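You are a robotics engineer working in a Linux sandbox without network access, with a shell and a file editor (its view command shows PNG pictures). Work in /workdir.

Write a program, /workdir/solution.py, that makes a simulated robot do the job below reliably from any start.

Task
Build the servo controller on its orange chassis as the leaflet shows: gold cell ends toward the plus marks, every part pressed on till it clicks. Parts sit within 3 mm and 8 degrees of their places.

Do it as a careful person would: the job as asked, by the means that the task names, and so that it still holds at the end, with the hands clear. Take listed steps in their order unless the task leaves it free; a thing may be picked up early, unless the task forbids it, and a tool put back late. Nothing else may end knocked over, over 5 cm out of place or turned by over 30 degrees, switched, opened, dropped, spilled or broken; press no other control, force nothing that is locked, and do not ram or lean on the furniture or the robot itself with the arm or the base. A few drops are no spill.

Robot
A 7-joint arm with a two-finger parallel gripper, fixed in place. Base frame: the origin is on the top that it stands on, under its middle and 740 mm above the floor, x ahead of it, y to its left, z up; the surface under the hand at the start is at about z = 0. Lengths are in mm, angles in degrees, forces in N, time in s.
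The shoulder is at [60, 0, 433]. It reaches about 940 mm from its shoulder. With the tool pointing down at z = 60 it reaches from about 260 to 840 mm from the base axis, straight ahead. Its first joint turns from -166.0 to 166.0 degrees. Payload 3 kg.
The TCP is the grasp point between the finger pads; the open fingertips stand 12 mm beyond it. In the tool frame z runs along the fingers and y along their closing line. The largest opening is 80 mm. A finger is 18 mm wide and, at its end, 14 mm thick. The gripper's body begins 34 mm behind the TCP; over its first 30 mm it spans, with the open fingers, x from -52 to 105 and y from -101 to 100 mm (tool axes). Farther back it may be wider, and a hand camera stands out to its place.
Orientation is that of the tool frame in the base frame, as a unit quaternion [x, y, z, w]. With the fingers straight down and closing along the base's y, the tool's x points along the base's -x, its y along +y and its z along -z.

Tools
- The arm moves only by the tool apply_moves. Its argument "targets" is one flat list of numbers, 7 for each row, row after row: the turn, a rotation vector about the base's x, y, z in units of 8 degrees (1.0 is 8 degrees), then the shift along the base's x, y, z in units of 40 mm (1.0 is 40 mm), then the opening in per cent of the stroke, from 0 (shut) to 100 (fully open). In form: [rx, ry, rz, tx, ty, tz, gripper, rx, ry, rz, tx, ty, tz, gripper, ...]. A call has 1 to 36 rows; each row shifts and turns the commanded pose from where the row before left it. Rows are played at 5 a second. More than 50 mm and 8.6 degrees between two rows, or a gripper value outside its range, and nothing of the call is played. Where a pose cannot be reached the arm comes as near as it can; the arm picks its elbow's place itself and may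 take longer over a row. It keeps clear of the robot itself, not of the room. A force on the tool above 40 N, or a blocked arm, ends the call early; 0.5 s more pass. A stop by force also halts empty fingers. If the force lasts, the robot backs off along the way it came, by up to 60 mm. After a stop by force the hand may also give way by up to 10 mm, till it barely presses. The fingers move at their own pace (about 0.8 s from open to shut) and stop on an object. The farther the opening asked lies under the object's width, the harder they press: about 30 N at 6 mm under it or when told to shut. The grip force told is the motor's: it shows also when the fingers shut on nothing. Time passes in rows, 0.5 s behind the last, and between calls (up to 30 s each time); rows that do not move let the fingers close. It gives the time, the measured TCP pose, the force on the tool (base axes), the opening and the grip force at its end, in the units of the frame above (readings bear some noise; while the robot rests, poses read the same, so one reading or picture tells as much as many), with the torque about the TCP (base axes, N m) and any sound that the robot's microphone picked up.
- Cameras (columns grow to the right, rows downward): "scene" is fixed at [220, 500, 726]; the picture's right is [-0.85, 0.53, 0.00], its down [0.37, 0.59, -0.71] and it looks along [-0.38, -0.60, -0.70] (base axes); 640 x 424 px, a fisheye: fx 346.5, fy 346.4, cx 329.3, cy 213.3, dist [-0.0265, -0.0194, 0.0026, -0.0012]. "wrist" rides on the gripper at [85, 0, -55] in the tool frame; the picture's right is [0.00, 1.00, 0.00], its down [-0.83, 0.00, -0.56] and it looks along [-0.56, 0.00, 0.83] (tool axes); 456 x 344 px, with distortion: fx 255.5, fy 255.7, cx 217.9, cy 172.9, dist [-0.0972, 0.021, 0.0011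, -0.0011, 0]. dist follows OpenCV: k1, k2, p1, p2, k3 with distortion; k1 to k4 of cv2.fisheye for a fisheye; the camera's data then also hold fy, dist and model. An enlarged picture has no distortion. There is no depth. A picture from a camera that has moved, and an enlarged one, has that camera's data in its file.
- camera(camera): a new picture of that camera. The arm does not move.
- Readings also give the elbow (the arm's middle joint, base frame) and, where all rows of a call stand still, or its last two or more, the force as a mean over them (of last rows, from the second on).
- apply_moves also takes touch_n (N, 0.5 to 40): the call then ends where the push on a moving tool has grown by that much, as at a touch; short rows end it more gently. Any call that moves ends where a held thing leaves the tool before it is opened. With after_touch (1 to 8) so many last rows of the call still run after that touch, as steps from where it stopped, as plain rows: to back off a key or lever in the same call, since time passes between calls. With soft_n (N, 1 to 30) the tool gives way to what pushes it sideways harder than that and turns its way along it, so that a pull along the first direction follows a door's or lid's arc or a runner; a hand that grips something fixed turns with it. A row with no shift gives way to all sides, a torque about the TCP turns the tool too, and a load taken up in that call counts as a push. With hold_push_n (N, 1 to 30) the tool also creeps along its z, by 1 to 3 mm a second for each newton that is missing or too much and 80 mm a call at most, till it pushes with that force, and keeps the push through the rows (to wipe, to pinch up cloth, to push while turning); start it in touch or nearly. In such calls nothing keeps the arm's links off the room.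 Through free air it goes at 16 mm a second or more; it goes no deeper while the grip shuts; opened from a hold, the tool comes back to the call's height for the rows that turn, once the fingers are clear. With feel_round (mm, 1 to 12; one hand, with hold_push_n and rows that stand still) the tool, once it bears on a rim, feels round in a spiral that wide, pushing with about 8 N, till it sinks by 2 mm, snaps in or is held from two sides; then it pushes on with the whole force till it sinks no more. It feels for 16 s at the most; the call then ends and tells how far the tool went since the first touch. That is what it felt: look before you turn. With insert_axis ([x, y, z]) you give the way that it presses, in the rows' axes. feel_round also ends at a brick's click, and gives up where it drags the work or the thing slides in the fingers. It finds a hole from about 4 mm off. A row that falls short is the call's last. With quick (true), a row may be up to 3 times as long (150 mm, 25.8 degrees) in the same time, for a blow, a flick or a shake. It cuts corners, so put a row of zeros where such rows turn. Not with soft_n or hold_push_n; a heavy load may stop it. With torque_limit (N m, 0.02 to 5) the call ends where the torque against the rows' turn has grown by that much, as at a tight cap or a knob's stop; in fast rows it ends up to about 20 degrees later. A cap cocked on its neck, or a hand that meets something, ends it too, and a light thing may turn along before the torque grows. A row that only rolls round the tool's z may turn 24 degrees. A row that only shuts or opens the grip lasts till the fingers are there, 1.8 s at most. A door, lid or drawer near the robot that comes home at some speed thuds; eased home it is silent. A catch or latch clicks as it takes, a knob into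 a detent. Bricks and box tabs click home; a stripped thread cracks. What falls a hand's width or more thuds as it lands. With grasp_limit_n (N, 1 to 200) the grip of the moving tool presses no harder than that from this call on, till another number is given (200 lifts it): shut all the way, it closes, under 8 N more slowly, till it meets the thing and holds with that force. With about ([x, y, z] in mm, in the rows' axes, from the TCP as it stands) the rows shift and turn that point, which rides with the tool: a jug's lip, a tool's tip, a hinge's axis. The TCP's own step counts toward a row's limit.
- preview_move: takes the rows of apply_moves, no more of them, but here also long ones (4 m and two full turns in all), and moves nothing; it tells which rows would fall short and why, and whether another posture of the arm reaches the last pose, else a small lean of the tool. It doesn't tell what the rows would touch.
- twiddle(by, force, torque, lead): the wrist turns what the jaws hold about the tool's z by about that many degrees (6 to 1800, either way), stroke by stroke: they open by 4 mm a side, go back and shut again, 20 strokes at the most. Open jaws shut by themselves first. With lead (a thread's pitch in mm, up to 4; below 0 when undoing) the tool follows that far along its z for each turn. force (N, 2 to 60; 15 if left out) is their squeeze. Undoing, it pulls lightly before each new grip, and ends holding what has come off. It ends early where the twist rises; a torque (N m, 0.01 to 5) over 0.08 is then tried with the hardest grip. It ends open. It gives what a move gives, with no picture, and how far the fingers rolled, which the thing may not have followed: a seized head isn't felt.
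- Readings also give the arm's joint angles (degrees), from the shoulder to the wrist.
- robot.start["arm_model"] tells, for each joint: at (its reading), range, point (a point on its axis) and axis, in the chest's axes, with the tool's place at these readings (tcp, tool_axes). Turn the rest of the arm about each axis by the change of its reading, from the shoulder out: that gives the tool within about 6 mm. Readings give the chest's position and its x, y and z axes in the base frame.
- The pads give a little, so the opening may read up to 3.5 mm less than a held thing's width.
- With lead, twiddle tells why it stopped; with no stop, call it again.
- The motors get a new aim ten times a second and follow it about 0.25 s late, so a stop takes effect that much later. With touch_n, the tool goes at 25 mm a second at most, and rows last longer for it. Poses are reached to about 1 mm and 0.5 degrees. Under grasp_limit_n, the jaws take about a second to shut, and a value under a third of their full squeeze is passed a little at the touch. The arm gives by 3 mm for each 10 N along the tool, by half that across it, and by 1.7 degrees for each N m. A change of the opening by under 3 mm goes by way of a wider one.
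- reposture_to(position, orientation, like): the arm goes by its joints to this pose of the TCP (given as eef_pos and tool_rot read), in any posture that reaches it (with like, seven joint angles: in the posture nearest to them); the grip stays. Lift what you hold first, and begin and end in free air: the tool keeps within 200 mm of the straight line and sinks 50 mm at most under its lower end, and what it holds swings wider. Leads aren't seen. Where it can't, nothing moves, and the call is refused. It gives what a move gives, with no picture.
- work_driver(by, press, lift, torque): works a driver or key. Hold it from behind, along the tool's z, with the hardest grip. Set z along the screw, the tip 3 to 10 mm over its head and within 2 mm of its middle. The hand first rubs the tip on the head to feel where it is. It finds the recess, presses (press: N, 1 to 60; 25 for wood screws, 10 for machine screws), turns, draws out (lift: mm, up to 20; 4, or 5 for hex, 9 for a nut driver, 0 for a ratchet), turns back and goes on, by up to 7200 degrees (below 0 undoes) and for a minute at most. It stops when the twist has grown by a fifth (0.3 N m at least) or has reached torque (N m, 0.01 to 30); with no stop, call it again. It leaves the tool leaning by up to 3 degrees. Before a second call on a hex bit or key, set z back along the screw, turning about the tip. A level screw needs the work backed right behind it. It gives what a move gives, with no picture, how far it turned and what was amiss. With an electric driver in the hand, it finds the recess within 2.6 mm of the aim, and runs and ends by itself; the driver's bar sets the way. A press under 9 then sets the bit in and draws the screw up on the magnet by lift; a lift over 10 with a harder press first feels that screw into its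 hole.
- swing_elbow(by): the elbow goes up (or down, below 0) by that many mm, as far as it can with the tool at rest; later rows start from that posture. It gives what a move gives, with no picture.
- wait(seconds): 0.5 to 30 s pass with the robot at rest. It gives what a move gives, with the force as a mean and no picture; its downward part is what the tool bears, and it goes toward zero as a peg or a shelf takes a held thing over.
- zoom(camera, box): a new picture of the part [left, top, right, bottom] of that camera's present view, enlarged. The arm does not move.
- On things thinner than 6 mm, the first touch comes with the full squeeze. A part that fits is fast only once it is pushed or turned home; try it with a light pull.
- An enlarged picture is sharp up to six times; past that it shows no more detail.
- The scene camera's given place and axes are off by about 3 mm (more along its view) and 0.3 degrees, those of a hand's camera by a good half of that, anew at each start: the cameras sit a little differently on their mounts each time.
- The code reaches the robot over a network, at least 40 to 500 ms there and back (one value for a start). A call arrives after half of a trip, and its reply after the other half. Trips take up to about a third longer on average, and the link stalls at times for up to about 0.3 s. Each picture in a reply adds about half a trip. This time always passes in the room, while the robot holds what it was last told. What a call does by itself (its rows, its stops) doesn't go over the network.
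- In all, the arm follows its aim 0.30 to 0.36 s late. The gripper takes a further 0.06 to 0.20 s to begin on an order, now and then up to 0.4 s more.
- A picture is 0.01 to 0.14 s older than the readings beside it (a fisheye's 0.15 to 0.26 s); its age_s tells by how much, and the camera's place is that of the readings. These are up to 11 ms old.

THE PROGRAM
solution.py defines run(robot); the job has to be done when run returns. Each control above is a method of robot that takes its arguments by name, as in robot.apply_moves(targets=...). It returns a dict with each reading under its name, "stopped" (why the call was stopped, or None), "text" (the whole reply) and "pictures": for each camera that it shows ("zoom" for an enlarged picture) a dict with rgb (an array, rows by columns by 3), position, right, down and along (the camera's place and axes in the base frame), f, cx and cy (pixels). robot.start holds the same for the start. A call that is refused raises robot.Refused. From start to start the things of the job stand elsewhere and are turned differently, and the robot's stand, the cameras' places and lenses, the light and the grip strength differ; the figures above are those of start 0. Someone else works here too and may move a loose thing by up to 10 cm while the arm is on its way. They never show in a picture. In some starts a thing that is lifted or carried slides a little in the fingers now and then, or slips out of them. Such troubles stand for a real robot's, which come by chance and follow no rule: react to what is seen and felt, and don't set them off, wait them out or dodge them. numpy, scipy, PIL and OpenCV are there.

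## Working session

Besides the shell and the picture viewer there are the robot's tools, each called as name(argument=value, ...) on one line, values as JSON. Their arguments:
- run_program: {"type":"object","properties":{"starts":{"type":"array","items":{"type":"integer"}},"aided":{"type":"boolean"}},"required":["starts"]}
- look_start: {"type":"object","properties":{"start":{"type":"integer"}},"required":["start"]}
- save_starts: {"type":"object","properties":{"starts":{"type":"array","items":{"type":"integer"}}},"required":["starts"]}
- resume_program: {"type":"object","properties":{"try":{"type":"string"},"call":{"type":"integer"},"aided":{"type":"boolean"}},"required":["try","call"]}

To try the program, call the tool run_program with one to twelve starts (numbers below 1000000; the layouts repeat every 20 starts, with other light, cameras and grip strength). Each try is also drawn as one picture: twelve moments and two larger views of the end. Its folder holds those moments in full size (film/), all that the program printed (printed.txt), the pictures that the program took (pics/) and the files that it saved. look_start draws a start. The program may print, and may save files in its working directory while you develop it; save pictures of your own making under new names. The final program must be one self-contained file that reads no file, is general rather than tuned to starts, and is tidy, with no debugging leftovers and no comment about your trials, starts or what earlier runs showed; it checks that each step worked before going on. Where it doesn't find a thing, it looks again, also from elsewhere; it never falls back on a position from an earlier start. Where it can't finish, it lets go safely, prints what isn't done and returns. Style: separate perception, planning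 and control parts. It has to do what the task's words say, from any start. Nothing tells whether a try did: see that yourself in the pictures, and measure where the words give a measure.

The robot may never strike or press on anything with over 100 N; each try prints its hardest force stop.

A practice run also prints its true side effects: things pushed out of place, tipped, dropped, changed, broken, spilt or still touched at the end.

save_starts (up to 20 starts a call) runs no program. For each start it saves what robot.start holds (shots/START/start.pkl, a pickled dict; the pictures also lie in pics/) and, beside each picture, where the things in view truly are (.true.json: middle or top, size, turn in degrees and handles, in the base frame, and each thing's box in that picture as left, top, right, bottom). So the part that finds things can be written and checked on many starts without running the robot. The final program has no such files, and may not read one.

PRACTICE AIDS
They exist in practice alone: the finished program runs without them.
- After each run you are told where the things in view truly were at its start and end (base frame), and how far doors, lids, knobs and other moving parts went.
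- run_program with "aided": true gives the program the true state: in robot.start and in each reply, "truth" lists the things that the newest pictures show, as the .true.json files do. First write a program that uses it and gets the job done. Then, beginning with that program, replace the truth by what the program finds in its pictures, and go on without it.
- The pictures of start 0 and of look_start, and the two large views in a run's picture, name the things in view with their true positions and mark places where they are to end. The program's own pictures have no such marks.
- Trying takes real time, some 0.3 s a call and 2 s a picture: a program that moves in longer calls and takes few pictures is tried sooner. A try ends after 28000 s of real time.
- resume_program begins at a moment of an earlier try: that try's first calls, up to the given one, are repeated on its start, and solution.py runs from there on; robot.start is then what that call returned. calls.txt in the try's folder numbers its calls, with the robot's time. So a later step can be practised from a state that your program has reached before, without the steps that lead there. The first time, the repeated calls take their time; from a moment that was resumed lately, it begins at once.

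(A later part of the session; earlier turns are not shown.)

View /workdir/dev/m.png

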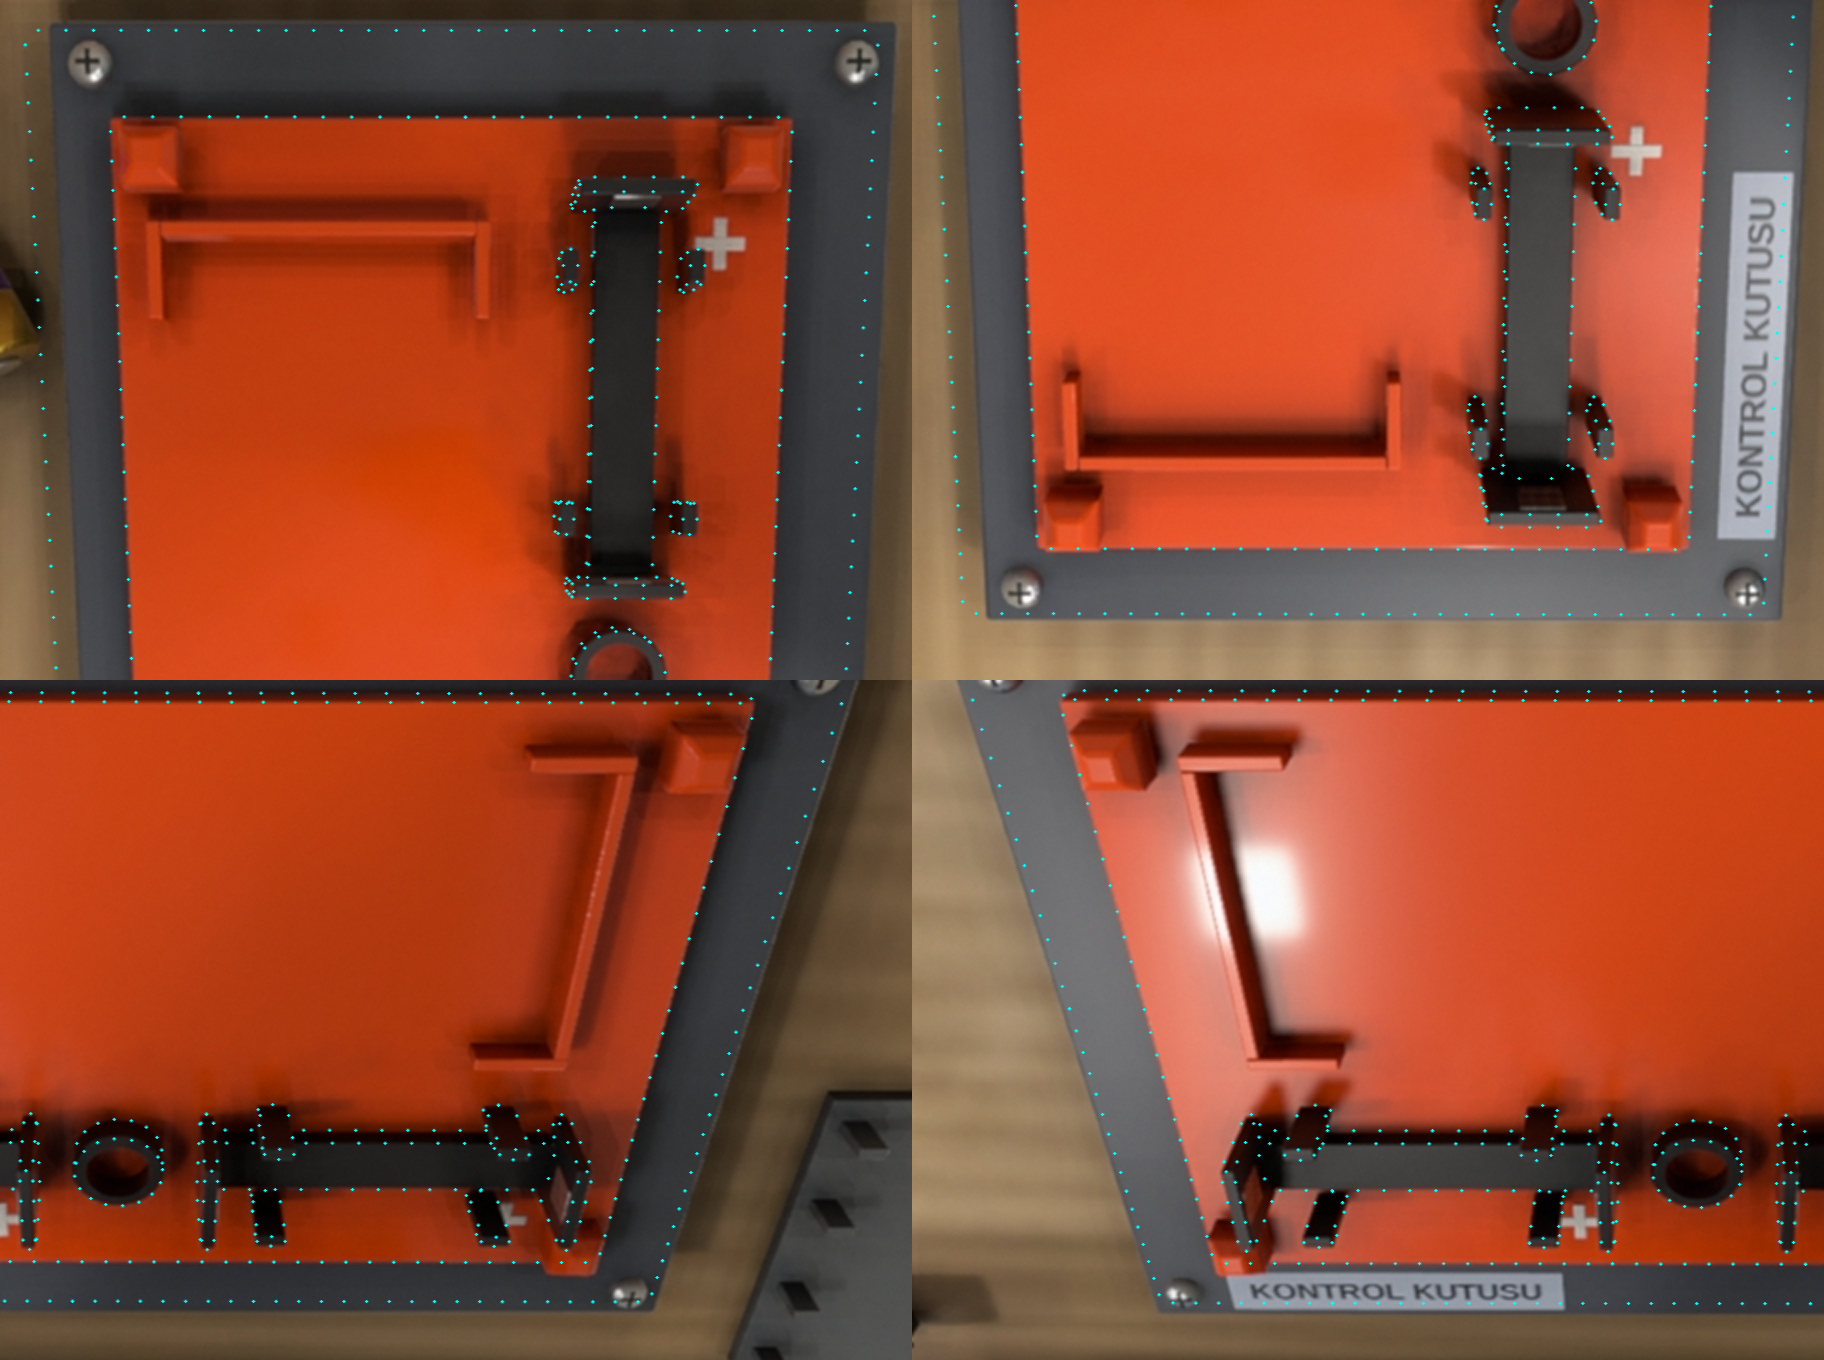

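```bash
cd /workdir; ls; ls src dev runs; wc -l src/*.py dev/*.py; cat src/a_geometry.py src/b_shapes.py src/b_kit.py
```

```text
dev
m_scene.png
pics
runs
shots
solution.py
src
start0
dev:
base.py
collect.py
kin.py
kin0.py
l1.png
l2.png
l3.png
l4.png
leaf.png
lib.py
m.png
m2.png
mount0.npy
t.py
t1.py
util.py

runs:
002_start1
003_start0
004_start0
005_start0
006_start0
007_start11
008_start0
009_start0
010_start0
010_start3
011_start0
011_start14
011_start15
011_start18
011_start6
011_start7
011_start9

src:
a_geometry.py
b_kit.py
b_shapes.py
c_vision.py
d_arm.py
  110 src/a_geometry.py
   40 src/b_kit.py
  100 src/b_shapes.py
  165 src/c_vision.py
  180 src/d_arm.py
   45 dev/base.py
   84 dev/collect.py
   65 dev/kin.py
   19 dev/kin0.py
   43 dev/lib.py
  118 dev/t.py
   11 dev/t1.py
   42 dev/util.py
 1022 total
import itertools
from dataclasses import dataclass, field

import cv2
import numpy as np
from scipy.ndimage import map_coordinates
from scipy.sparse.csgraph import dijkstra
from scipy.spatial.transform import Rotation

inv = np.linalg.inv
norm = np.linalg.norm


class Trouble(Exception):
    """A step did not work; the text says why."""


# ======================================================================================
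# Geometry. Lengths are in mm, angles in degrees, poses are 4 x 4 matrices.
# ======================================================================================

def pose(p=(0, 0, 0), yaw=0.0, pitch=0.0, roll=0.0):
    T = np.eye(4)
    T[:3, :3] = Rotation.from_euler('ZYX', [yaw, pitch, roll], degrees=True).as_matrix()
    T[:3, 3] = p
    return T


def twist(step):
    """The pose made of a shift (step[:3]) and a rotation vector (step[3:])."""
    T = pose(step[:3])
    T[:3, :3] = Rotation.from_rotvec(step[3:], degrees=True).as_matrix()
    return T


def downward(p, yaw=0.0, pitch=0.0, roll=0.0):
    """A tool pose that points down; at yaw 0 it closes along y, with the camera toward -x."""
    return pose(p, yaw, 180 + pitch, roll)


def shifted(T, x=0.0, y=0.0, z=0.0):
    return pose((x, y, z)) @ T


def carry(T, points):
    return np.asarray(points, float) @ T[:3, :3].T + T[:3, 3]


def heading(T):
    return float(np.degrees(np.arctan2(T[1, 0], T[0, 0])))


def turn_between(A, B):
    """The rotation vector, in base axes, that turns A into B."""
    return Rotation.from_matrix(B[:3, :3] @ A[:3, :3].T).as_rotvec(degrees=True)


def apart(A, B):
    return norm(A[:3, 3] - B[:3, 3])


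def unit(v):
    return v / np.maximum(norm(v, axis=-1, keepdims=True), 1e-9)


def dot(a, b):
    return (a * b).sum(-1)


class Boxes:
    """A set of oriented boxes: frames (n, 4, 4) and half sizes (n, 3)."""

    def __init__(self, frames=(), halves=()):
        self.frames = np.array(frames, float).reshape(-1, 4, 4)
        self.halves = np.array(halves, float).reshape(-1, 3)

    @classmethod
    def spanning(cls, *spans):
        """Boxes along the axes, each given as (x0, x1, y0, y1, z0, z1)."""
        spans = np.array(spans, float).reshape(-1, 3, 2)
        return cls([pose(middle) for middle in spans.mean(2)], abs(np.diff(spans))[..., 0] / 2)

    def __add__(self, other):
        return Boxes([*self.frames, *other.frames], [*self.halves, *other.halves])

    def at(self, T):
        return Boxes(T @ self.frames, self.halves)

    def distance(self, points):
        """From points (..., 3) to the nearest box."""
        local = np.einsum('...bi,bij->...bj', points[..., None, :] - self.frames[:, :3, 3], self.frames[:, :3, :3])
        out = abs(local) - self.halves
        return (norm(np.maximum(out, 0), axis=-1) + np.minimum(out.max(-1), 0)).min(-1, initial=1e4)

    def gap(self, poses, other, cap=60.0):
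        """For each pose of these boxes, their gap to the other boxes, by separating axes."""
        frames = np.reshape(poses, (-1, 1, 4, 4)) @ self.frames
        offsets = other.frames[:, :3, 3] - frames[:, :, None, :3, 3]
        out = abs(np.einsum('nabi,bij->nabj', offsets, other.frames[:, :3, :3])) - other.halves
        n, a, b = np.nonzero(norm(np.maximum(out, 0), axis=-1) < norm(self.halves, axis=1)[:, None] + cap)
        mine, theirs = frames[n, a, :3, :3], other.frames[b, :3, :3]
        rows, other_rows = mine.transpose(0, 2, 1), theirs.transpose(0, 2, 1)
        crossed = np.cross(rows[:, :, None], other_rows[:, None]).reshape(-1, 9, 3)
        axes = np.concatenate([rows, other_rows, unit(crossed)], 1)
        apartness = (abs(dot(axes, offsets[n, a, b, None])) - dot(abs(axes @ mine), self.halves[a, None])
                     - dot(abs(axes @ theirs), other.halves[b, None]))
        apartness[norm(axes, axis=-1) < 0.5] = -1e4
        gaps = np.full(len(frames), cap)
        np.minimum.at(gaps, n, apartness.max(1, initial=-1e4))
        return gaps


# ======================================================================================
# What the kit looks like, and where the leaflet puts each part
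# ======================================================================================

WOOD, ORANGE, RED, PURPLE, BLUE, GREEN, YELLOW, DARK, LIGHT = (1 << bit for bit in range(9))
GREY = DARK | LIGHT


@dataclass
class Solid:
    """A convex prism of one colour. The edges of a detail count only in the last passes of a fit."""
    outline: np.ndarray
    low: float
    high: float
    colour: int
    detail: bool = False
    frame: np.ndarray = field(default_factory=pose)

    @property
    def round(self):
        return len(self.outline) > 4


def block(x, y, length, width, low, high, colour, detail=False, frame=pose()):
    corners = np.array([(-1, -1), (1, -1), (1, 1), (-1, 1)]) * (length / 2, width / 2) + (x, y)
    return Solid(corners, low, high, colour, detail, frame)


def rod(x, y, diameter, low, high, colour, detail=False, frame=pose()):
    angles = np.linspace(0, 2 * np.pi, 32, endpoint=False)
    return Solid(np.c_[np.cos(angles), np.sin(angles)] * diameter / 2 + (x, y), low, high, colour, detail, frame)


def socket(x, length, width, low, high, wall=2.0):
    return ([block(x + s * (length - wall) / 2, 0, wall, width, low, high, DARK, True) for s in (1, -1)]
            + [block(x, s * (width - wall) / 2, length - wall, wall, low, high, DARK, True) for s in (1, -1)])


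class Shape:
    """Solids, sampled along their edges and over their faces, so that they can be matched to a picture."""

    def __init__(self, solids, spacing):
        self.solids = solids
        self.planes = np.tile([0.0, 0, 1, 1e4], (len(solids), max(len(s.outline) for s in solids) + 2, 1))
        edges, faces, corners = [], [], []
        for index, solid in enumerate(solids):
            sides = len(solid.outline)
            low, high = (carry(solid.frame, np.c_[solid.outline, [z] * sides]) for z in (solid.low, solid.high))
            up, following = solid.frame[:3, 2], np.roll(np.arange(sides), -1)
            normals = unit(np.cross(low[following] - low, up))
            self.planes[index, :sides + 2] = np.c_[[*normals, up, -up], [*dot(normals, low), up @ high[0], -up @ low[0]]]
            thin = solid.high - solid.low < 0.3
            for i, j in enumerate(following):
                lines = [(high[i], high[j], normals[i], up, False)]
                if not thin:
                    lines += [(low[i], low[j], normals[i], -up, False), (low[j], high[j], normals[i], normals[j], solid.round)]
                    if not solid.round or i % 4 == 0:
                        faces += [(*p, *normals[i], solid.colour) for p in
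                                  self.over(low[i], low[j] - low[i], high[i] - low[i], 1.6 * spacing)]
                for a, b, first, second, smooth in lines:
                    count = max(int(norm(b - a) / spacing), 1)
                    if smooth or not solid.round or i % max(int(spacing / norm(b - a)), 1) == 0:
                        edges += [(*(a + (b - a) * (k + 0.5) / count), *unit(b - a), *first, *second, smooth, solid.detail, index)
                                  for k in range(count)]
            for rim, normal in ((high, up), (low, -up)):
                a, b, d = rim[0], rim[sides // 4], rim[3 * sides // 4]
                faces += [(*p, *normal, solid.colour) for p in self.over(a, b - a, d - a, 1.6 * spacing)]
            corners += [*low, *high]
        self.edge_table, self.face_table, self.corners = np.array(edges), np.array(faces), np.array(corners)
        self.middle = (self.corners.min(0) + self.corners.max(0)) / 2
        self.size = np.ptp(self.corners, axis=0)

    @staticmethod
    def over(corner, first, second, spacing):
        shares = [(np.arange(n) + 0.5) / n for n in (max(round(norm(side) / spacing), 1) for side in (first, second))]
        return [corner + a * first + b * second for a, b in itertools.product(*shares)]

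    def unhidden(self, points, eye):
        """Whether no solid lies between each point and the eye."""
        way = unit(eye - points)
        slope = np.einsum('ni,ski->nsk', way, self.planes[..., :3])
        room = self.planes[..., 3] - 0.03 - np.einsum('ni,ski->nsk', points, self.planes[..., :3])
        at = room / np.where(abs(slope) < 1e-9, 1e-9, slope)
        enters, leaves = np.where(slope < 0, at, 0).max(-1), np.where(slope >= 0, at, 1e4).min(-1)
        return ~(leaves > np.maximum(enters, 0)).any(1)

    def edges(self, eye, details=True):
        """Rows (point, direction, ...) of the edge samples that an eye in the shape's frame can see."""
        table = self.edge_table
        first, second = (dot(eye - table[:, :3], table[:, k:k + 3]) > 0 for k in (6, 9))
        table = table[np.where(table[:, 12] > 0, first ^ second, first | second) & (details | (table[:, 13] == 0))]
        return table[self.unhidden(table[:, :3], eye)]

    def faces(self, eye):
        """Points on the faces that the eye can see, their colours, and how squarely each is seen."""
        table = self.face_table[dot(unit(eye - self.face_table[:, :3]), self.face_table[:, 3:6]) > 0.15]
        table = table[self.unhidden(table[:, :3], eye)]
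        return table[:, :3], table[:, 6].astype(int), dot(unit(eye - table[:, :3]), table[:, 3:6])


PLATE_TOP, BOARD_TOP, FOOT = 22.0, 8.0, 6.0
BOARD_Y, HOLDER_Y, HOLDER_X = 24.0, -32.0, 52.0
SHAFT_X = 66.0
SOCKETS = {'display module': (-60, 25, 29), 'driver module': (-29, 20, 31), 'relay': (-3, 17.7, 21.8),
           'fuse': (19, 12.4, 21.8), 'terminal block': (41.5, 15.3, 24.3)}
ALONG_X = pose((0, 0, 9), pitch=90)
SHEET = pose(roll=-27)


def holder(x):
    return ([block(x + s * 34.8, HOLDER_Y, 2.4, 20, PLATE_TOP, 39, DARK, True) for s in (1, -1)]
            + [block(x + s * 22, HOLDER_Y + t * 11.1, 5.5, 2.5, PLATE_TOP, 35.5, DARK, True) for s in (1, -1) for t in (1, -1)]
            + [block(x, HOLDER_Y, 67, 12, PLATE_TOP, 26, DARK)])


CHASSIS = Shape([block(0, 0, 236, 156, 0, 18, GREY), block(0, 0, 204, 124, 18, PLATE_TOP, ORANGE),
                 *holder(-HOLDER_X), *holder(HOLDER_X), rod(0, HOLDER_Y, 17.4, PLATE_TOP, 28, DARK | ORANGE, True)], 5)
BOARD = Shape([block(0, 0, 160, 56, 0, 6.4, GREY), block(0, 0, 159, 55, 6.4, BOARD_TOP, GREEN),
               block(SHAFT_X, 0, 12, 12, BOARD_TOP, 18, GREY), rod(SHAFT_X, 0, 6, 18, 51, GREY | WOOD | GREEN, True),
               *[wall for x, length, width in SOCKETS.values() for wall in socket(x, length, width, BOARD_TOP, 13.5)]], 4)
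DISPLAY = Shape([block(0, 0, 20, 24, 0, FOOT, DARK), block(0, 0, 26, 30, FOOT, 7.6, BLUE, True),
                 block(0, 0, 25, 28, 7.6, 18, GREY), block(0, 0, 22, 24, 18, 18.1, DARK)], 2)
DRIVER = Shape([block(0, 0, 15, 26, 0, FOOT, DARK), block(0, 0, 20, 32, FOOT, 7.6, RED),
                *[block(0, s * 13.5, 10, 2.5, 7.6, 10, DARK, True) for s in (1, -1)],
                block(0, 0, 13.5, 22, 7.6, 21, GREY | WOOD)], 2)
RELAY = Shape([block(0, 0, 12, 16, 0, FOOT, DARK), block(0, 0, 15, 19, FOOT, 22, BLUE)], 1.5)
FUSE = Shape([block(0, 0, 7, 16, 0, FOOT, DARK), block(0, 0, 9, 20, FOOT, 20, YELLOW)], 1.5)
TERMINAL = Shape([block(0, 0, 10, 19, 0, FOOT, DARK), block(0, 0, 13, 22, FOOT, 19, GREEN),
                  *[rod(0, y, 4, 19, 19.2, GREY | GREEN, True) for y in (-7.5, -2.5, 2.5, 7.5)]], 1.5)
BUZZER = Shape([rod(0, 0, 11.6, 0, FOOT, DARK), rod(0, 0, 16, FOOT, 19, DARK), rod(0, 0, 3, 19, 19.1, GREY, True)], 1.5)
KNOB = Shape([rod(0, 0, 18, 0, 16.3, DARK), rod(0, 0, 13.4, 16.9, 17, LIGHT)], 1.5)
CELL = Shape([rod(0, 0, 18, -32.5, 21, PURPLE, frame=ALONG_X), rod(0, 0, 18, 21, 32, YELLOW | GREY, frame=ALONG_X)], 2)
HOOD = Shape([block(0, 0, 204, 124, 0, 44, ORANGE), block(0, -2, 50, 14, 44, 58, ORANGE, True),
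              block(-14, 25, 130, 38, 44, 44.1, ORANGE | RED | WOOD | GREY), block(0, -42, 76, 13, 44, 44.1, GREY),
              rod(SHAFT_X, BOARD_Y, 9, 44, 44.1, DARK | RED | ORANGE, True)], 5)
REST = Shape([block(0, 0, 56, 84, 0, 4, GREY),
              *[block(x, y, 6, 2.5, 4, 14, GREY, True) for x in (-22, 22) for y in (-35, -13, 13, 35)]], 4)
LEAFLET = Shape([block(0, 1.5, 420, 3, 0, 297, GREY, frame=SHEET)], 12)
```

```bash
cd /workdir; cat src/c_vision.py src/d_arm.py
```

```text
# ======================================================================================
# Perception: pictures, and matching shapes to them
# ======================================================================================

# Coloured classes as (direction, tolerance, least strength) in the plane of log(red / green), log(blue / green).
HUES = {ORANGE: (-42, 22, 0.62), RED: (-4, 19, 0.5), PURPLE: (58, 24, 0.3), BLUE: (132, 28, 0.3),
        GREEN: (-146, 30, 0.22), YELLOW: (-80, 16, 0.75)}
WOOD_CHROMA = np.array([0.19, -0.32])
LEVEL_MOVES, ALL_MOVES = (0, 1, 5), (0, 1, 2, 3, 4, 5)


def colour_classes(rgb):
    level = cv2.GaussianBlur(rgb.astype(np.float32), (0, 0), 0.6) + 6
    a, b = np.log(level[..., 0] / level[..., 1]), np.log(level[..., 2] / level[..., 1])
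    strength, direction, value = np.hypot(a, b), np.degrees(np.arctan2(b, a)), level.max(-1)
    woodiness = (a * WOOD_CHROMA[0] + b * WOOD_CHROMA[1]) / (WOOD_CHROMA @ WOOD_CHROMA)
    wood = (woodiness > 0.58) & (woodiness < 1.8) & (abs(direction + 58) < 17)
    usual = np.median(value[wood]) if wood.mean() > 0.03 else 140.0
    classes = np.where(wood & (value > 0.3 * usual), WOOD, 0)
    for colour, (hue, tolerance, least) in HUES.items():
        classes |= colour * ((abs((direction - hue + 180) % 360 - 180) < tolerance) & (strength > least) & (value > 0.22 * usual))
    neutral = strength < 0.24
    classes |= DARK * ((neutral & (value < 0.66 * usual)) | ((strength < 0.6) & (value < 0.36 * usual)))
    classes |= LIGHT * (neutral & (value > 0.56 * usual) & ~wood)
    return classes


class View:
    """A picture of the hand's camera, with the camera's pose corrected by the error of its mount."""

    def __init__(self, picture, mount, tool=None, opening=80.0):
        self.rgb, self.tool = np.asarray(picture['rgb']), tool
        self.height, self.width = self.rgb.shape[:2]
        self.given = pose(picture['position'])
        self.given[:3, :3] = Rotation.from_matrix(np.c_[picture['right'], picture['down'], picture['along']]).as_matrix()
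        self.camera = self.given @ mount
        self.focal = np.array([picture['f'], picture.get('fy', picture['f'])])
        self.centre = np.array([picture['cx'], picture['cy']])
        self.distortion = np.array(picture.get('dist', np.zeros(5)), float)
        self.classes = colour_classes(self.rgb)
        self.blurs = {}
        self.clear = np.ones((self.height, self.width), np.uint8)
        if tool is not None:
            self.mask(fingers(opening).at(tool), 1.0)

    def mask(self, boxes, slack):
        """Leave out the pixels that these boxes cover."""
        for frame, half in zip(boxes.frames, boxes.halves):
            pixels = self.project(carry(frame, np.array(list(itertools.product((1, -1), repeat=3))) * (half + slack)))
            cv2.fillConvexPoly(self.clear, cv2.convexHull(np.clip(pixels, -2e4, 2e4).astype(np.int32)), 0)

    def distort(self, xy):
        k1, k2, p1, p2, k3 = self.distortion
        x, y, r2 = xy[..., 0], xy[..., 1], np.minimum(dot(xy, xy), 2.0)
        tangential = np.stack([2 * p1 * x * y + p2 * (r2 + 2 * x * x), p1 * (r2 + 2 * y * y) + 2 * p2 * x * y], -1)
        return xy * (1 + r2 * (k1 + r2 * (k2 + r2 * k3)))[..., None] + tangential

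    def project(self, points, camera=None):
        local = carry(inv(self.camera if camera is None else camera), points)
        return self.distort(np.clip(local[..., :2] / np.maximum(local[..., 2:], 1.0), -30, 30)) * self.focal + self.centre

    def pixels_per_mm(self, point):
        return self.focal[0] / max(carry(inv(self.camera), point)[2], 1.0)

    def shows(self, pixels, border=1):
        inside = ((pixels >= border) & (pixels <= np.array([self.width, self.height]) - 1 - border)).all(-1)
        return inside & (self.lookup(self.clear, pixels) > 0)

    def lookup(self, image, pixels):
        return image[np.clip(np.rint(pixels[..., 1]), 0, self.height - 1).astype(int),
                     np.clip(np.rint(pixels[..., 0]), 0, self.width - 1).astype(int)]

    def profiles(self, pixels, blur):
        """The picture's colours at these pixels, blurred, on a scale that suits dark and bright places alike."""
        if blur not in self.blurs:
            self.blurs[blur] = cv2.GaussianBlur(np.sqrt(self.rgb.astype(np.float32) + 8), (0, 0), blur)
        at = [pixels[..., 1], pixels[..., 0]]
        return np.stack([map_coordinates(self.blurs[blur][..., k], at, order=1, mode='nearest') for k in range(3)], -1)

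    def eye(self, T):
        return carry(inv(T), self.camera[:3, 3])


@dataclass
class EdgeMatch:
    """Edge samples of a shape, and the edges of one picture that were found across them."""
    view: View
    rows: np.ndarray
    targets: np.ndarray
    normals: np.ndarray
    weights: np.ndarray

    def misses(self, T, camera=None):
        return dot(self.view.project(carry(T, self.rows[:, :3]), camera) - self.targets, self.normals)


def match_edges(view, shape, T, reach):
    """Look across each visible edge, up to reach mm either way, for the picture's sharpest change."""
    scale = view.pixels_per_mm(carry(T, shape.middle))
    rows = shape.edges(view.eye(T), details=reach < 1.7 and scale > 1.2)
    rows = rows[view.shows(view.project(carry(T, rows[:, :3])), 3)]
    pixels = view.project(carry(T, rows[:, :3]))
    normals = unit(view.project(carry(T, rows[:, :3] + rows[:, 3:6])) - pixels) @ [[0, 1], [-1, 0]]
    span = max(reach * scale, 2.0)
    step = max(span / 14, 0.5)
    offsets = np.arange(-np.ceil(span / step) - 1, np.ceil(span / step) + 1.5) * step
    blur = 0.7 if step < 0.9 else 1.5 if step < 2 else 3.0
    colours = view.profiles(pixels[:, None] + offsets[:, None] * normals[:, None], blur)
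    change = norm(colours[:, 2:] - colours[:, :-2], axis=-1) / (2 * step) * max(blur, 1.0)
    peak = (change[:, 1:-1] >= change[:, 2:]) & (change[:, 1:-1] >= change[:, :-2])
    merit = peak * np.minimum(change[:, 1:-1], 0.7 + 0.3 * change[:, 1:-1]) * np.exp(-(offsets[2:-2] / span) ** 2)
    best, each = merit.argmax(1) + 1, np.arange(len(rows))
    before, at, after = (change[each, best + k] for k in (-1, 0, 1))
    found = offsets[best + 1] + step * np.clip(0.5 * (after - before) / np.maximum(2 * at - before - after, 1e-6), -1, 1)
    weights = np.clip((at - 0.1) / 0.5, 0, 1) * (merit.max(1, initial=0) > 0)
    return EdgeMatch(view, rows, pixels + found[:, None] * normals, normals, weights)


def robust_solve(misses, weights, spread, stiffness):
    """The parameters that make misses(parameters) small, with outliers played down; stiffness holds them near 0."""
    x = np.zeros(len(stiffness))
    now = misses(x)
    slopes = np.stack([(misses(step) - now) / 0.01 for step in 0.01 * np.eye(len(x))], -1)
    for widen in (4, 2, 1.4, 1, 1, 1):
        w = weights / (1 + ((now + slopes @ x) / (spread * widen)) ** 2) ** 2
        x = -np.linalg.solve((slopes.T * w) @ slopes + np.diag(stiffness), (slopes.T * w) @ now)
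    return x


def moved_by(T, shape, moves, amounts, axes):
    """T after small moves about the shape's middle; moves 0 to 2 shift along these axes, 3 to 5 turn round them."""
    step, pivot = np.zeros(6), pose(carry(T, shape.middle))
    step[list(moves)], pivot[:3, :3] = amounts, axes
    return pivot @ twist(step) @ inv(pivot) @ T


def refine(shape, T, views, reaches, moves=LEVEL_MOVES, axes=np.eye(3)):
    """Move a shape until its edges lie on those of the pictures."""
    for reach in reaches:
        matches = [match_edges(view, shape, T, reach) for view in views]
        spread = np.concatenate([np.full(len(m.rows), max(0.3 * reach * m.view.pixels_per_mm(carry(T, shape.middle)), 0.7))
                                 for m in matches])
        amounts = robust_solve(lambda x: np.concatenate([m.misses(moved_by(T, shape, moves, x, axes)) for m in matches]),
                               np.concatenate([m.weights for m in matches]), spread, np.full(len(moves), 0.5))
        T = moved_by(T, shape, moves, amounts, axes)
    return T


def calibrate(shape, T, views, mount):
    """The error of the camera's mount and the pose of a fixed shape, from pictures of it taken from all round."""
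    for reach in (4, 3, 1.6, 1.2, 0.8, 0.6):
        matches = [match_edges(view, shape, T, reach) for view in views]
        moves = (0, 1, 2, 5)

        def misses(x):
            moved = moved_by(T, shape, moves, x[6:], np.eye(3))
            return np.concatenate([m.misses(moved, m.view.camera @ twist(x[:6])) for m in matches])

        x = robust_solve(misses, np.concatenate([m.weights for m in matches]), max(0.6 * reach, 0.6), np.full(10, 0.5))
        T, mount = moved_by(T, shape, moves, x[6:], np.eye(3)), mount @ twist(x[:6])
        for view in views:
            view.camera = view.given @ mount
    return T, mount


# ======================================================================================
# Planning: the arm's kinematics and its clearance
# ======================================================================================

SHOULDER = np.array([60.0, 0.0, 433.0])
LIMITS = np.array([[-164, 164], [-99, 99], [-164, 164], [6, 174], [-164, 164], [-33, 179], [-209, 119]], float)
JOINT_SIGN = np.array([1, 1, 1, -1, 1, -1, 1])
JOINT_ZERO = np.array([0, 0, 0, 0, 0, 180, 45])
JOINT_WEIGHT = np.array([1.0, 1.0, 0.7, 1.0, 0.8, 0.8, 0.45])
UPPER_ARM, FOREARM, ELBOW_OFFSET, WRIST_OFFSET = 316.0, 384.0, 82.5, 88.0
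LINKS = [(0, 0, 0), (0, 0, -90), (0, UPPER_ARM, 90), (ELBOW_OFFSET, 0, 90), (-ELBOW_OFFSET, FOREARM, -90),
         (0, 0, 90), (WRIST_OFFSET, 0, 90)]
FLANGE_TO_TOOL = pose((0, 0, 207), 135)
TOOL_TO_CAMERA = pose((85, 0, -55), 0, -34.4) @ pose(yaw=90)

# Balls that cover the links, as (link, x, y, z, radius); the first ones make up the trunk.
TRUNK_BALLS = [(0, 0, 0, -290, 74), (0, 0, 0, -230, 62), (0, 0, 0, -170, 57), (0, 0, -20, -110, 58),
               (0, 0, -50, -55, 60), (0, 0, -72, 0, 60), (0, 0, 0, 0, 58), (1, 0, 0, 72, 60),
               (1, 0, -55, 50, 60), (1, 0, -110, 20, 58)]
ELBOW_BALLS = [(1, 0, -170, 0, 57), (2, 0, 0, -100, 57), (2, 40, 25, -45, 57), (2, 82, 55, 0, 57),
               (3, 0, 0, 55, 57), (3, -40, 45, 25, 57), (3, -82, 100, 0, 57), (4, 0, 0, -230, 57),
               (4, 0, 35, -185, 45), (4, 0, 75, -140, 35)]
WRIST_BALLS = [(4, 0, 85, -95, 32), (4, 0, 88, -50, 38), (4, 0, 85, 0, 52), (5, 0, 0, 10, 54), (5, 45, 5, 5, 46),
               (5, 88, 35, 0, 49), (5, 88, -10, 0, 46), (6, 0, 0, 75, 47), (6, 45, 45, 82, 34)]
BALLS = np.array(TRUNK_BALLS + ELBOW_BALLS + WRIST_BALLS, float)
TRUNK, OUTER, WRIST = slice(len(TRUNK_BALLS)), slice(len(TRUNK_BALLS), None), slice(-len(WRIST_BALLS), None)
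PEDESTAL = Boxes.spanning((-230, 147, -132, 252, 69, 100), (-230, 115, -75, 75, 0, 70), (-100, 70, -100, 100, 100, 200),
                          (-200, -90, 130, 240, 100, 1400))
BENCH = Boxes.spanning((-2000, 2000, -2000, 2000, -100, 0))
HAND_BODY = Boxes.spanning((-23, 23, -102, 102, -62, -34), (-31, 31, -102, 102, -112, -62), (-53, -28, -18, 18, -82, -44),
                           (76, 112, -18, 18, -84, -48), (28, 85, -8, 8, -98, -66))
FINGERTIP = 12.0


def fingers(opening, shut_to=None):
    """The room that the fingers take, at one opening or on their way between two."""
    outer, inner = opening / 2, (opening if shut_to is None else shut_to) / 2
    return Boxes.spanning(*[span for s in (1, -1) for span in (
        (-9, 9, s * inner, s * (outer + 14), -9, FINGERTIP), (-11, 11, s * (inner + 8), s * (outer + 26), -34, -9))])


def link_frames(q):
    """The frames of the seven links and of the tool, (n, 8, 4, 4), for joint readings (n, 7)."""
    angles = np.radians(np.atleast_2d(q) * JOINT_SIGN + JOINT_ZERO)
    T, frames = pose(SHOULDER), []
    for (a, d, tilt), c, s in zip(LINKS, np.cos(angles).T, np.sin(angles).T):
        turn = np.tile(np.eye(4), (len(angles), 1, 1))
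        turn[:, 0, 0], turn[:, 0, 1], turn[:, 1, 0], turn[:, 1, 1], turn[:, 2, 3] = c, -s, s, c, d
        T = T @ pose((a, 0, 0), roll=tilt) @ turn
        frames.append(T)
    return np.stack(frames + [T @ FLANGE_TO_TOOL], 1)


def postures_for(T, step=3.0):
    """The joint readings within the limits that put the tool at T, sampled along the last joint."""
    flange = T @ inv(FLANGE_TO_TOOL)
    t7 = np.radians(np.arange(*LIMITS[6], step) + JOINT_ZERO[6])
    x6, y6 = np.outer(np.cos(t7), flange[:3, 0]) - np.outer(np.sin(t7), flange[:3, 1]), -flange[:3, 2]
    y5 = np.cross(y6, x6)
    v = flange[:3, 3] - WRIST_OFFSET * x6 - SHOULDER
    k_cos, k_sin = FOREARM * UPPER_ARM - ELBOW_OFFSET ** 2, ELBOW_OFFSET * (FOREARM + UPPER_ARM)
    stretch = (dot(v, v) - UPPER_ARM ** 2 - FOREARM ** 2 - 2 * ELBOW_OFFSET ** 2) / (2 * np.hypot(k_cos, k_sin))
    found = []
    with np.errstate(invalid='ignore'):
        t4 = -np.arccos(stretch) - np.arctan2(k_sin, k_cos)
        c4, s4 = np.cos(t4)[:, None], np.sin(t4)[:, None]
        across = UPPER_ARM * s4 + ELBOW_OFFSET * (c4 - 1)
        along = UPPER_ARM * c4 - ELBOW_OFFSET * s4 + FOREARM
        for wrist, side in itertools.product((1, -1), repeat=2):
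            t6 = np.arctan2(dot(v, x6), v @ y6) + wrist * np.arccos(along[:, 0] / np.hypot(dot(v, x6), v @ y6))
            c6, s6 = np.cos(t6)[:, None], np.sin(t6)[:, None]
            z5, x5 = s6 * x6 + c6 * y6, c6 * x6 - s6 * y6
            x4 = (v - along * z5) / across
            t5 = np.arctan2(-dot(x4, y5), dot(x4, x5))
            x3, z3 = c4 * x4 - s4 * z5, s4 * x4 + c4 * z5
            t1, t2 = np.arctan2(side * z3[:, 1], side * z3[:, 0]), side * np.arccos(z3[:, 2])
            x2 = np.c_[np.cos(t1) * np.cos(t2), np.sin(t1) * np.cos(t2), -np.sin(t2)]
            t3 = np.arctan2(x3[:, 1] * np.cos(t1) - x3[:, 0] * np.sin(t1), dot(x3, x2))
            found.append((np.degrees(np.c_[t1, t2, t3, t4, t5, t6, t7]) - JOINT_ZERO) * JOINT_SIGN)
        q = (np.concatenate(found) - LIMITS.mean(1) + 180) % 360 - 180 + LIMITS.mean(1)
        return q[limit_margin(q) > 0]


def limit_margin(q):
    return np.minimum(q - LIMITS[:, 0], LIMITS[:, 1] - q).min(-1)


def joint_distance(a, b):
    return norm((a - b) * JOINT_WEIGHT, axis=-1)


def comfort(q, hand, room):
    """How well each posture keeps the links clear: under 0 it is ruled out, 1 is ample."""
    frames = link_frames(q)
    on_link = frames[:, BALLS[:, 0].astype(int)]
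    centres, radii = np.einsum('nbij,bj->nbi', on_link[..., :3, :3], BALLS[:, 1:4]) + on_link[..., :3, 3], BALLS[:, 4]
    wrist_to_trunk = norm(centres[:, WRIST, None] - centres[:, None, TRUNK], axis=-1) - radii[WRIST, None] - radii[TRUNK]
    trunk_in_tool = np.einsum('nbi,nij->nbj', centres[:, TRUNK] - frames[:, None, 7, :3, 3], frames[:, 7, :3, :3])
    to_itself = np.minimum(wrist_to_trunk.min((1, 2)), (hand.distance(trunk_in_tool) - radii[TRUNK]).min(1))
    to_room = ((room + PEDESTAL + BENCH).distance(centres[:, OUTER]) - radii[OUTER]).min(1)
    elbow_height = frames[:, 3, 2, 3] - SHOULDER[2]
    return np.min([(limit_margin(q) - 1.5) / 12, (to_itself - 14) / 25, (to_room - 15) / 40,
                   (elbow_height + 60) / 150, np.ones(len(frames))], axis=0)


def stroke_postures(poses, hand, room):
    """Postures at the first pose from which the arm runs smoothly through the others, and their comfort."""
    first = q = postures_for(poses[0])
    if not len(q):
        return q, np.zeros(0)
    ease = comfort(q, hand, room)
    for T in poses[1:]:
        onward = postures_for(T)
        if not len(onward) or ease.max() <= 0:
            return first[:0], ease[:0]
        steps = norm(q[:, None] - onward, axis=-1)
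        q = onward[steps.argmin(1)]
        ease = np.where(steps.min(1) < 30, np.minimum(ease, comfort(onward, hand, room)[steps.argmin(1)]), -1)
    return first[ease > 0], ease[ease > 0]


def way_is_clear(a, b, hand, room, margin):
    """Whether the straight way in joint space is clear; near its ends the hand may be as close as it is there."""
    q = np.linspace(a, b, int(abs(a - b).max() / 2.5) + 3)
    tools = link_frames(q)[:, 7]
    for things, wanted in ((room + BENCH, margin), (PEDESTAL, 16)):
        gaps = hand.gap(tools, things)
        if (gaps < min(wanted, gaps[0] - 2, gaps[-1] - 2)).any():
            return False
    ease = comfort(q, hand, room)
    return bool((ease >= min(0, ease[0] - 0.05, ease[-1] - 0.05)).all())


def plan_way(start, goal, hand, room, margin=22.0):
    """Postures that lead from start to goal on clear straight ways in joint space, or None."""
    if way_is_clear(start, goal, hand, room, margin):
        return [goal]
    nodes = np.vstack([start, goal, waypoints(start, goal, hand, room, margin)])
    heights = link_frames(nodes)[:, 7, 2, 3]
    cost = joint_distance(nodes[:, None], nodes) + 25 + 0.1 * (heights[:, None] + heights)
    cost[0, 1] = 0
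    checked = set()
    for _ in range(250):
        length, before = dijkstra(cost, indices=0, return_predecessors=True)
        if not np.isfinite(length[1]):
            break
        path = [1]
        while path[0] != 0:
            path.insert(0, int(before[path[0]]))
        for i, j in zip(path, path[1:]):
            if (i, j) not in checked and not way_is_clear(nodes[i], nodes[j], hand, room, margin):
                cost[i, j] = cost[j, i] = 0
                break
            checked.add((i, j))
        else:
            return list(nodes[path[1:]])
    return None


def waypoints(start, goal, hand, room, margin):
    """Clear postures, tool down, above and between two postures."""
    random = np.random.default_rng(0)
    tools = link_frames(np.array([start, goal]))[:, 7]
    spots = tools[:, :3, 3] - [*SHOULDER[:2], 0]
    polar = np.c_[norm(spots[:, :2], axis=1), np.arctan2(spots[:, 1], spots[:, 0]), spots[:, 2]]
    nodes = []
    for share in np.tile([0, 0.25, 0.5, 0.75, 1], 18):
        radius, bearing, height = (1 - share) * polar[0] + share * polar[1]
        radius += random.uniform(0, 1) * (random.uniform(250, 420) - radius)
        between = (1 - share) * start + share * goal
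        yaw = heading(link_frames(between)[0, 7]) + 180 + random.normal(0, 25)
        T = downward((SHOULDER[0] + radius * np.cos(bearing), radius * np.sin(bearing),
                      max(height, 110) + random.exponential(50)), yaw)
        q = postures_for(T, 9)
        if len(q) and hand.gap(T, room + BENCH + PEDESTAL)[0] > margin + 5:
            q = q[comfort(q, hand, room) > 0.15]
            nodes += [q[joint_distance(q, near).argmin()] for near in (between, start, goal) if len(q)]
    return np.unique(np.reshape(nodes, (-1, 7)), axis=0)
```

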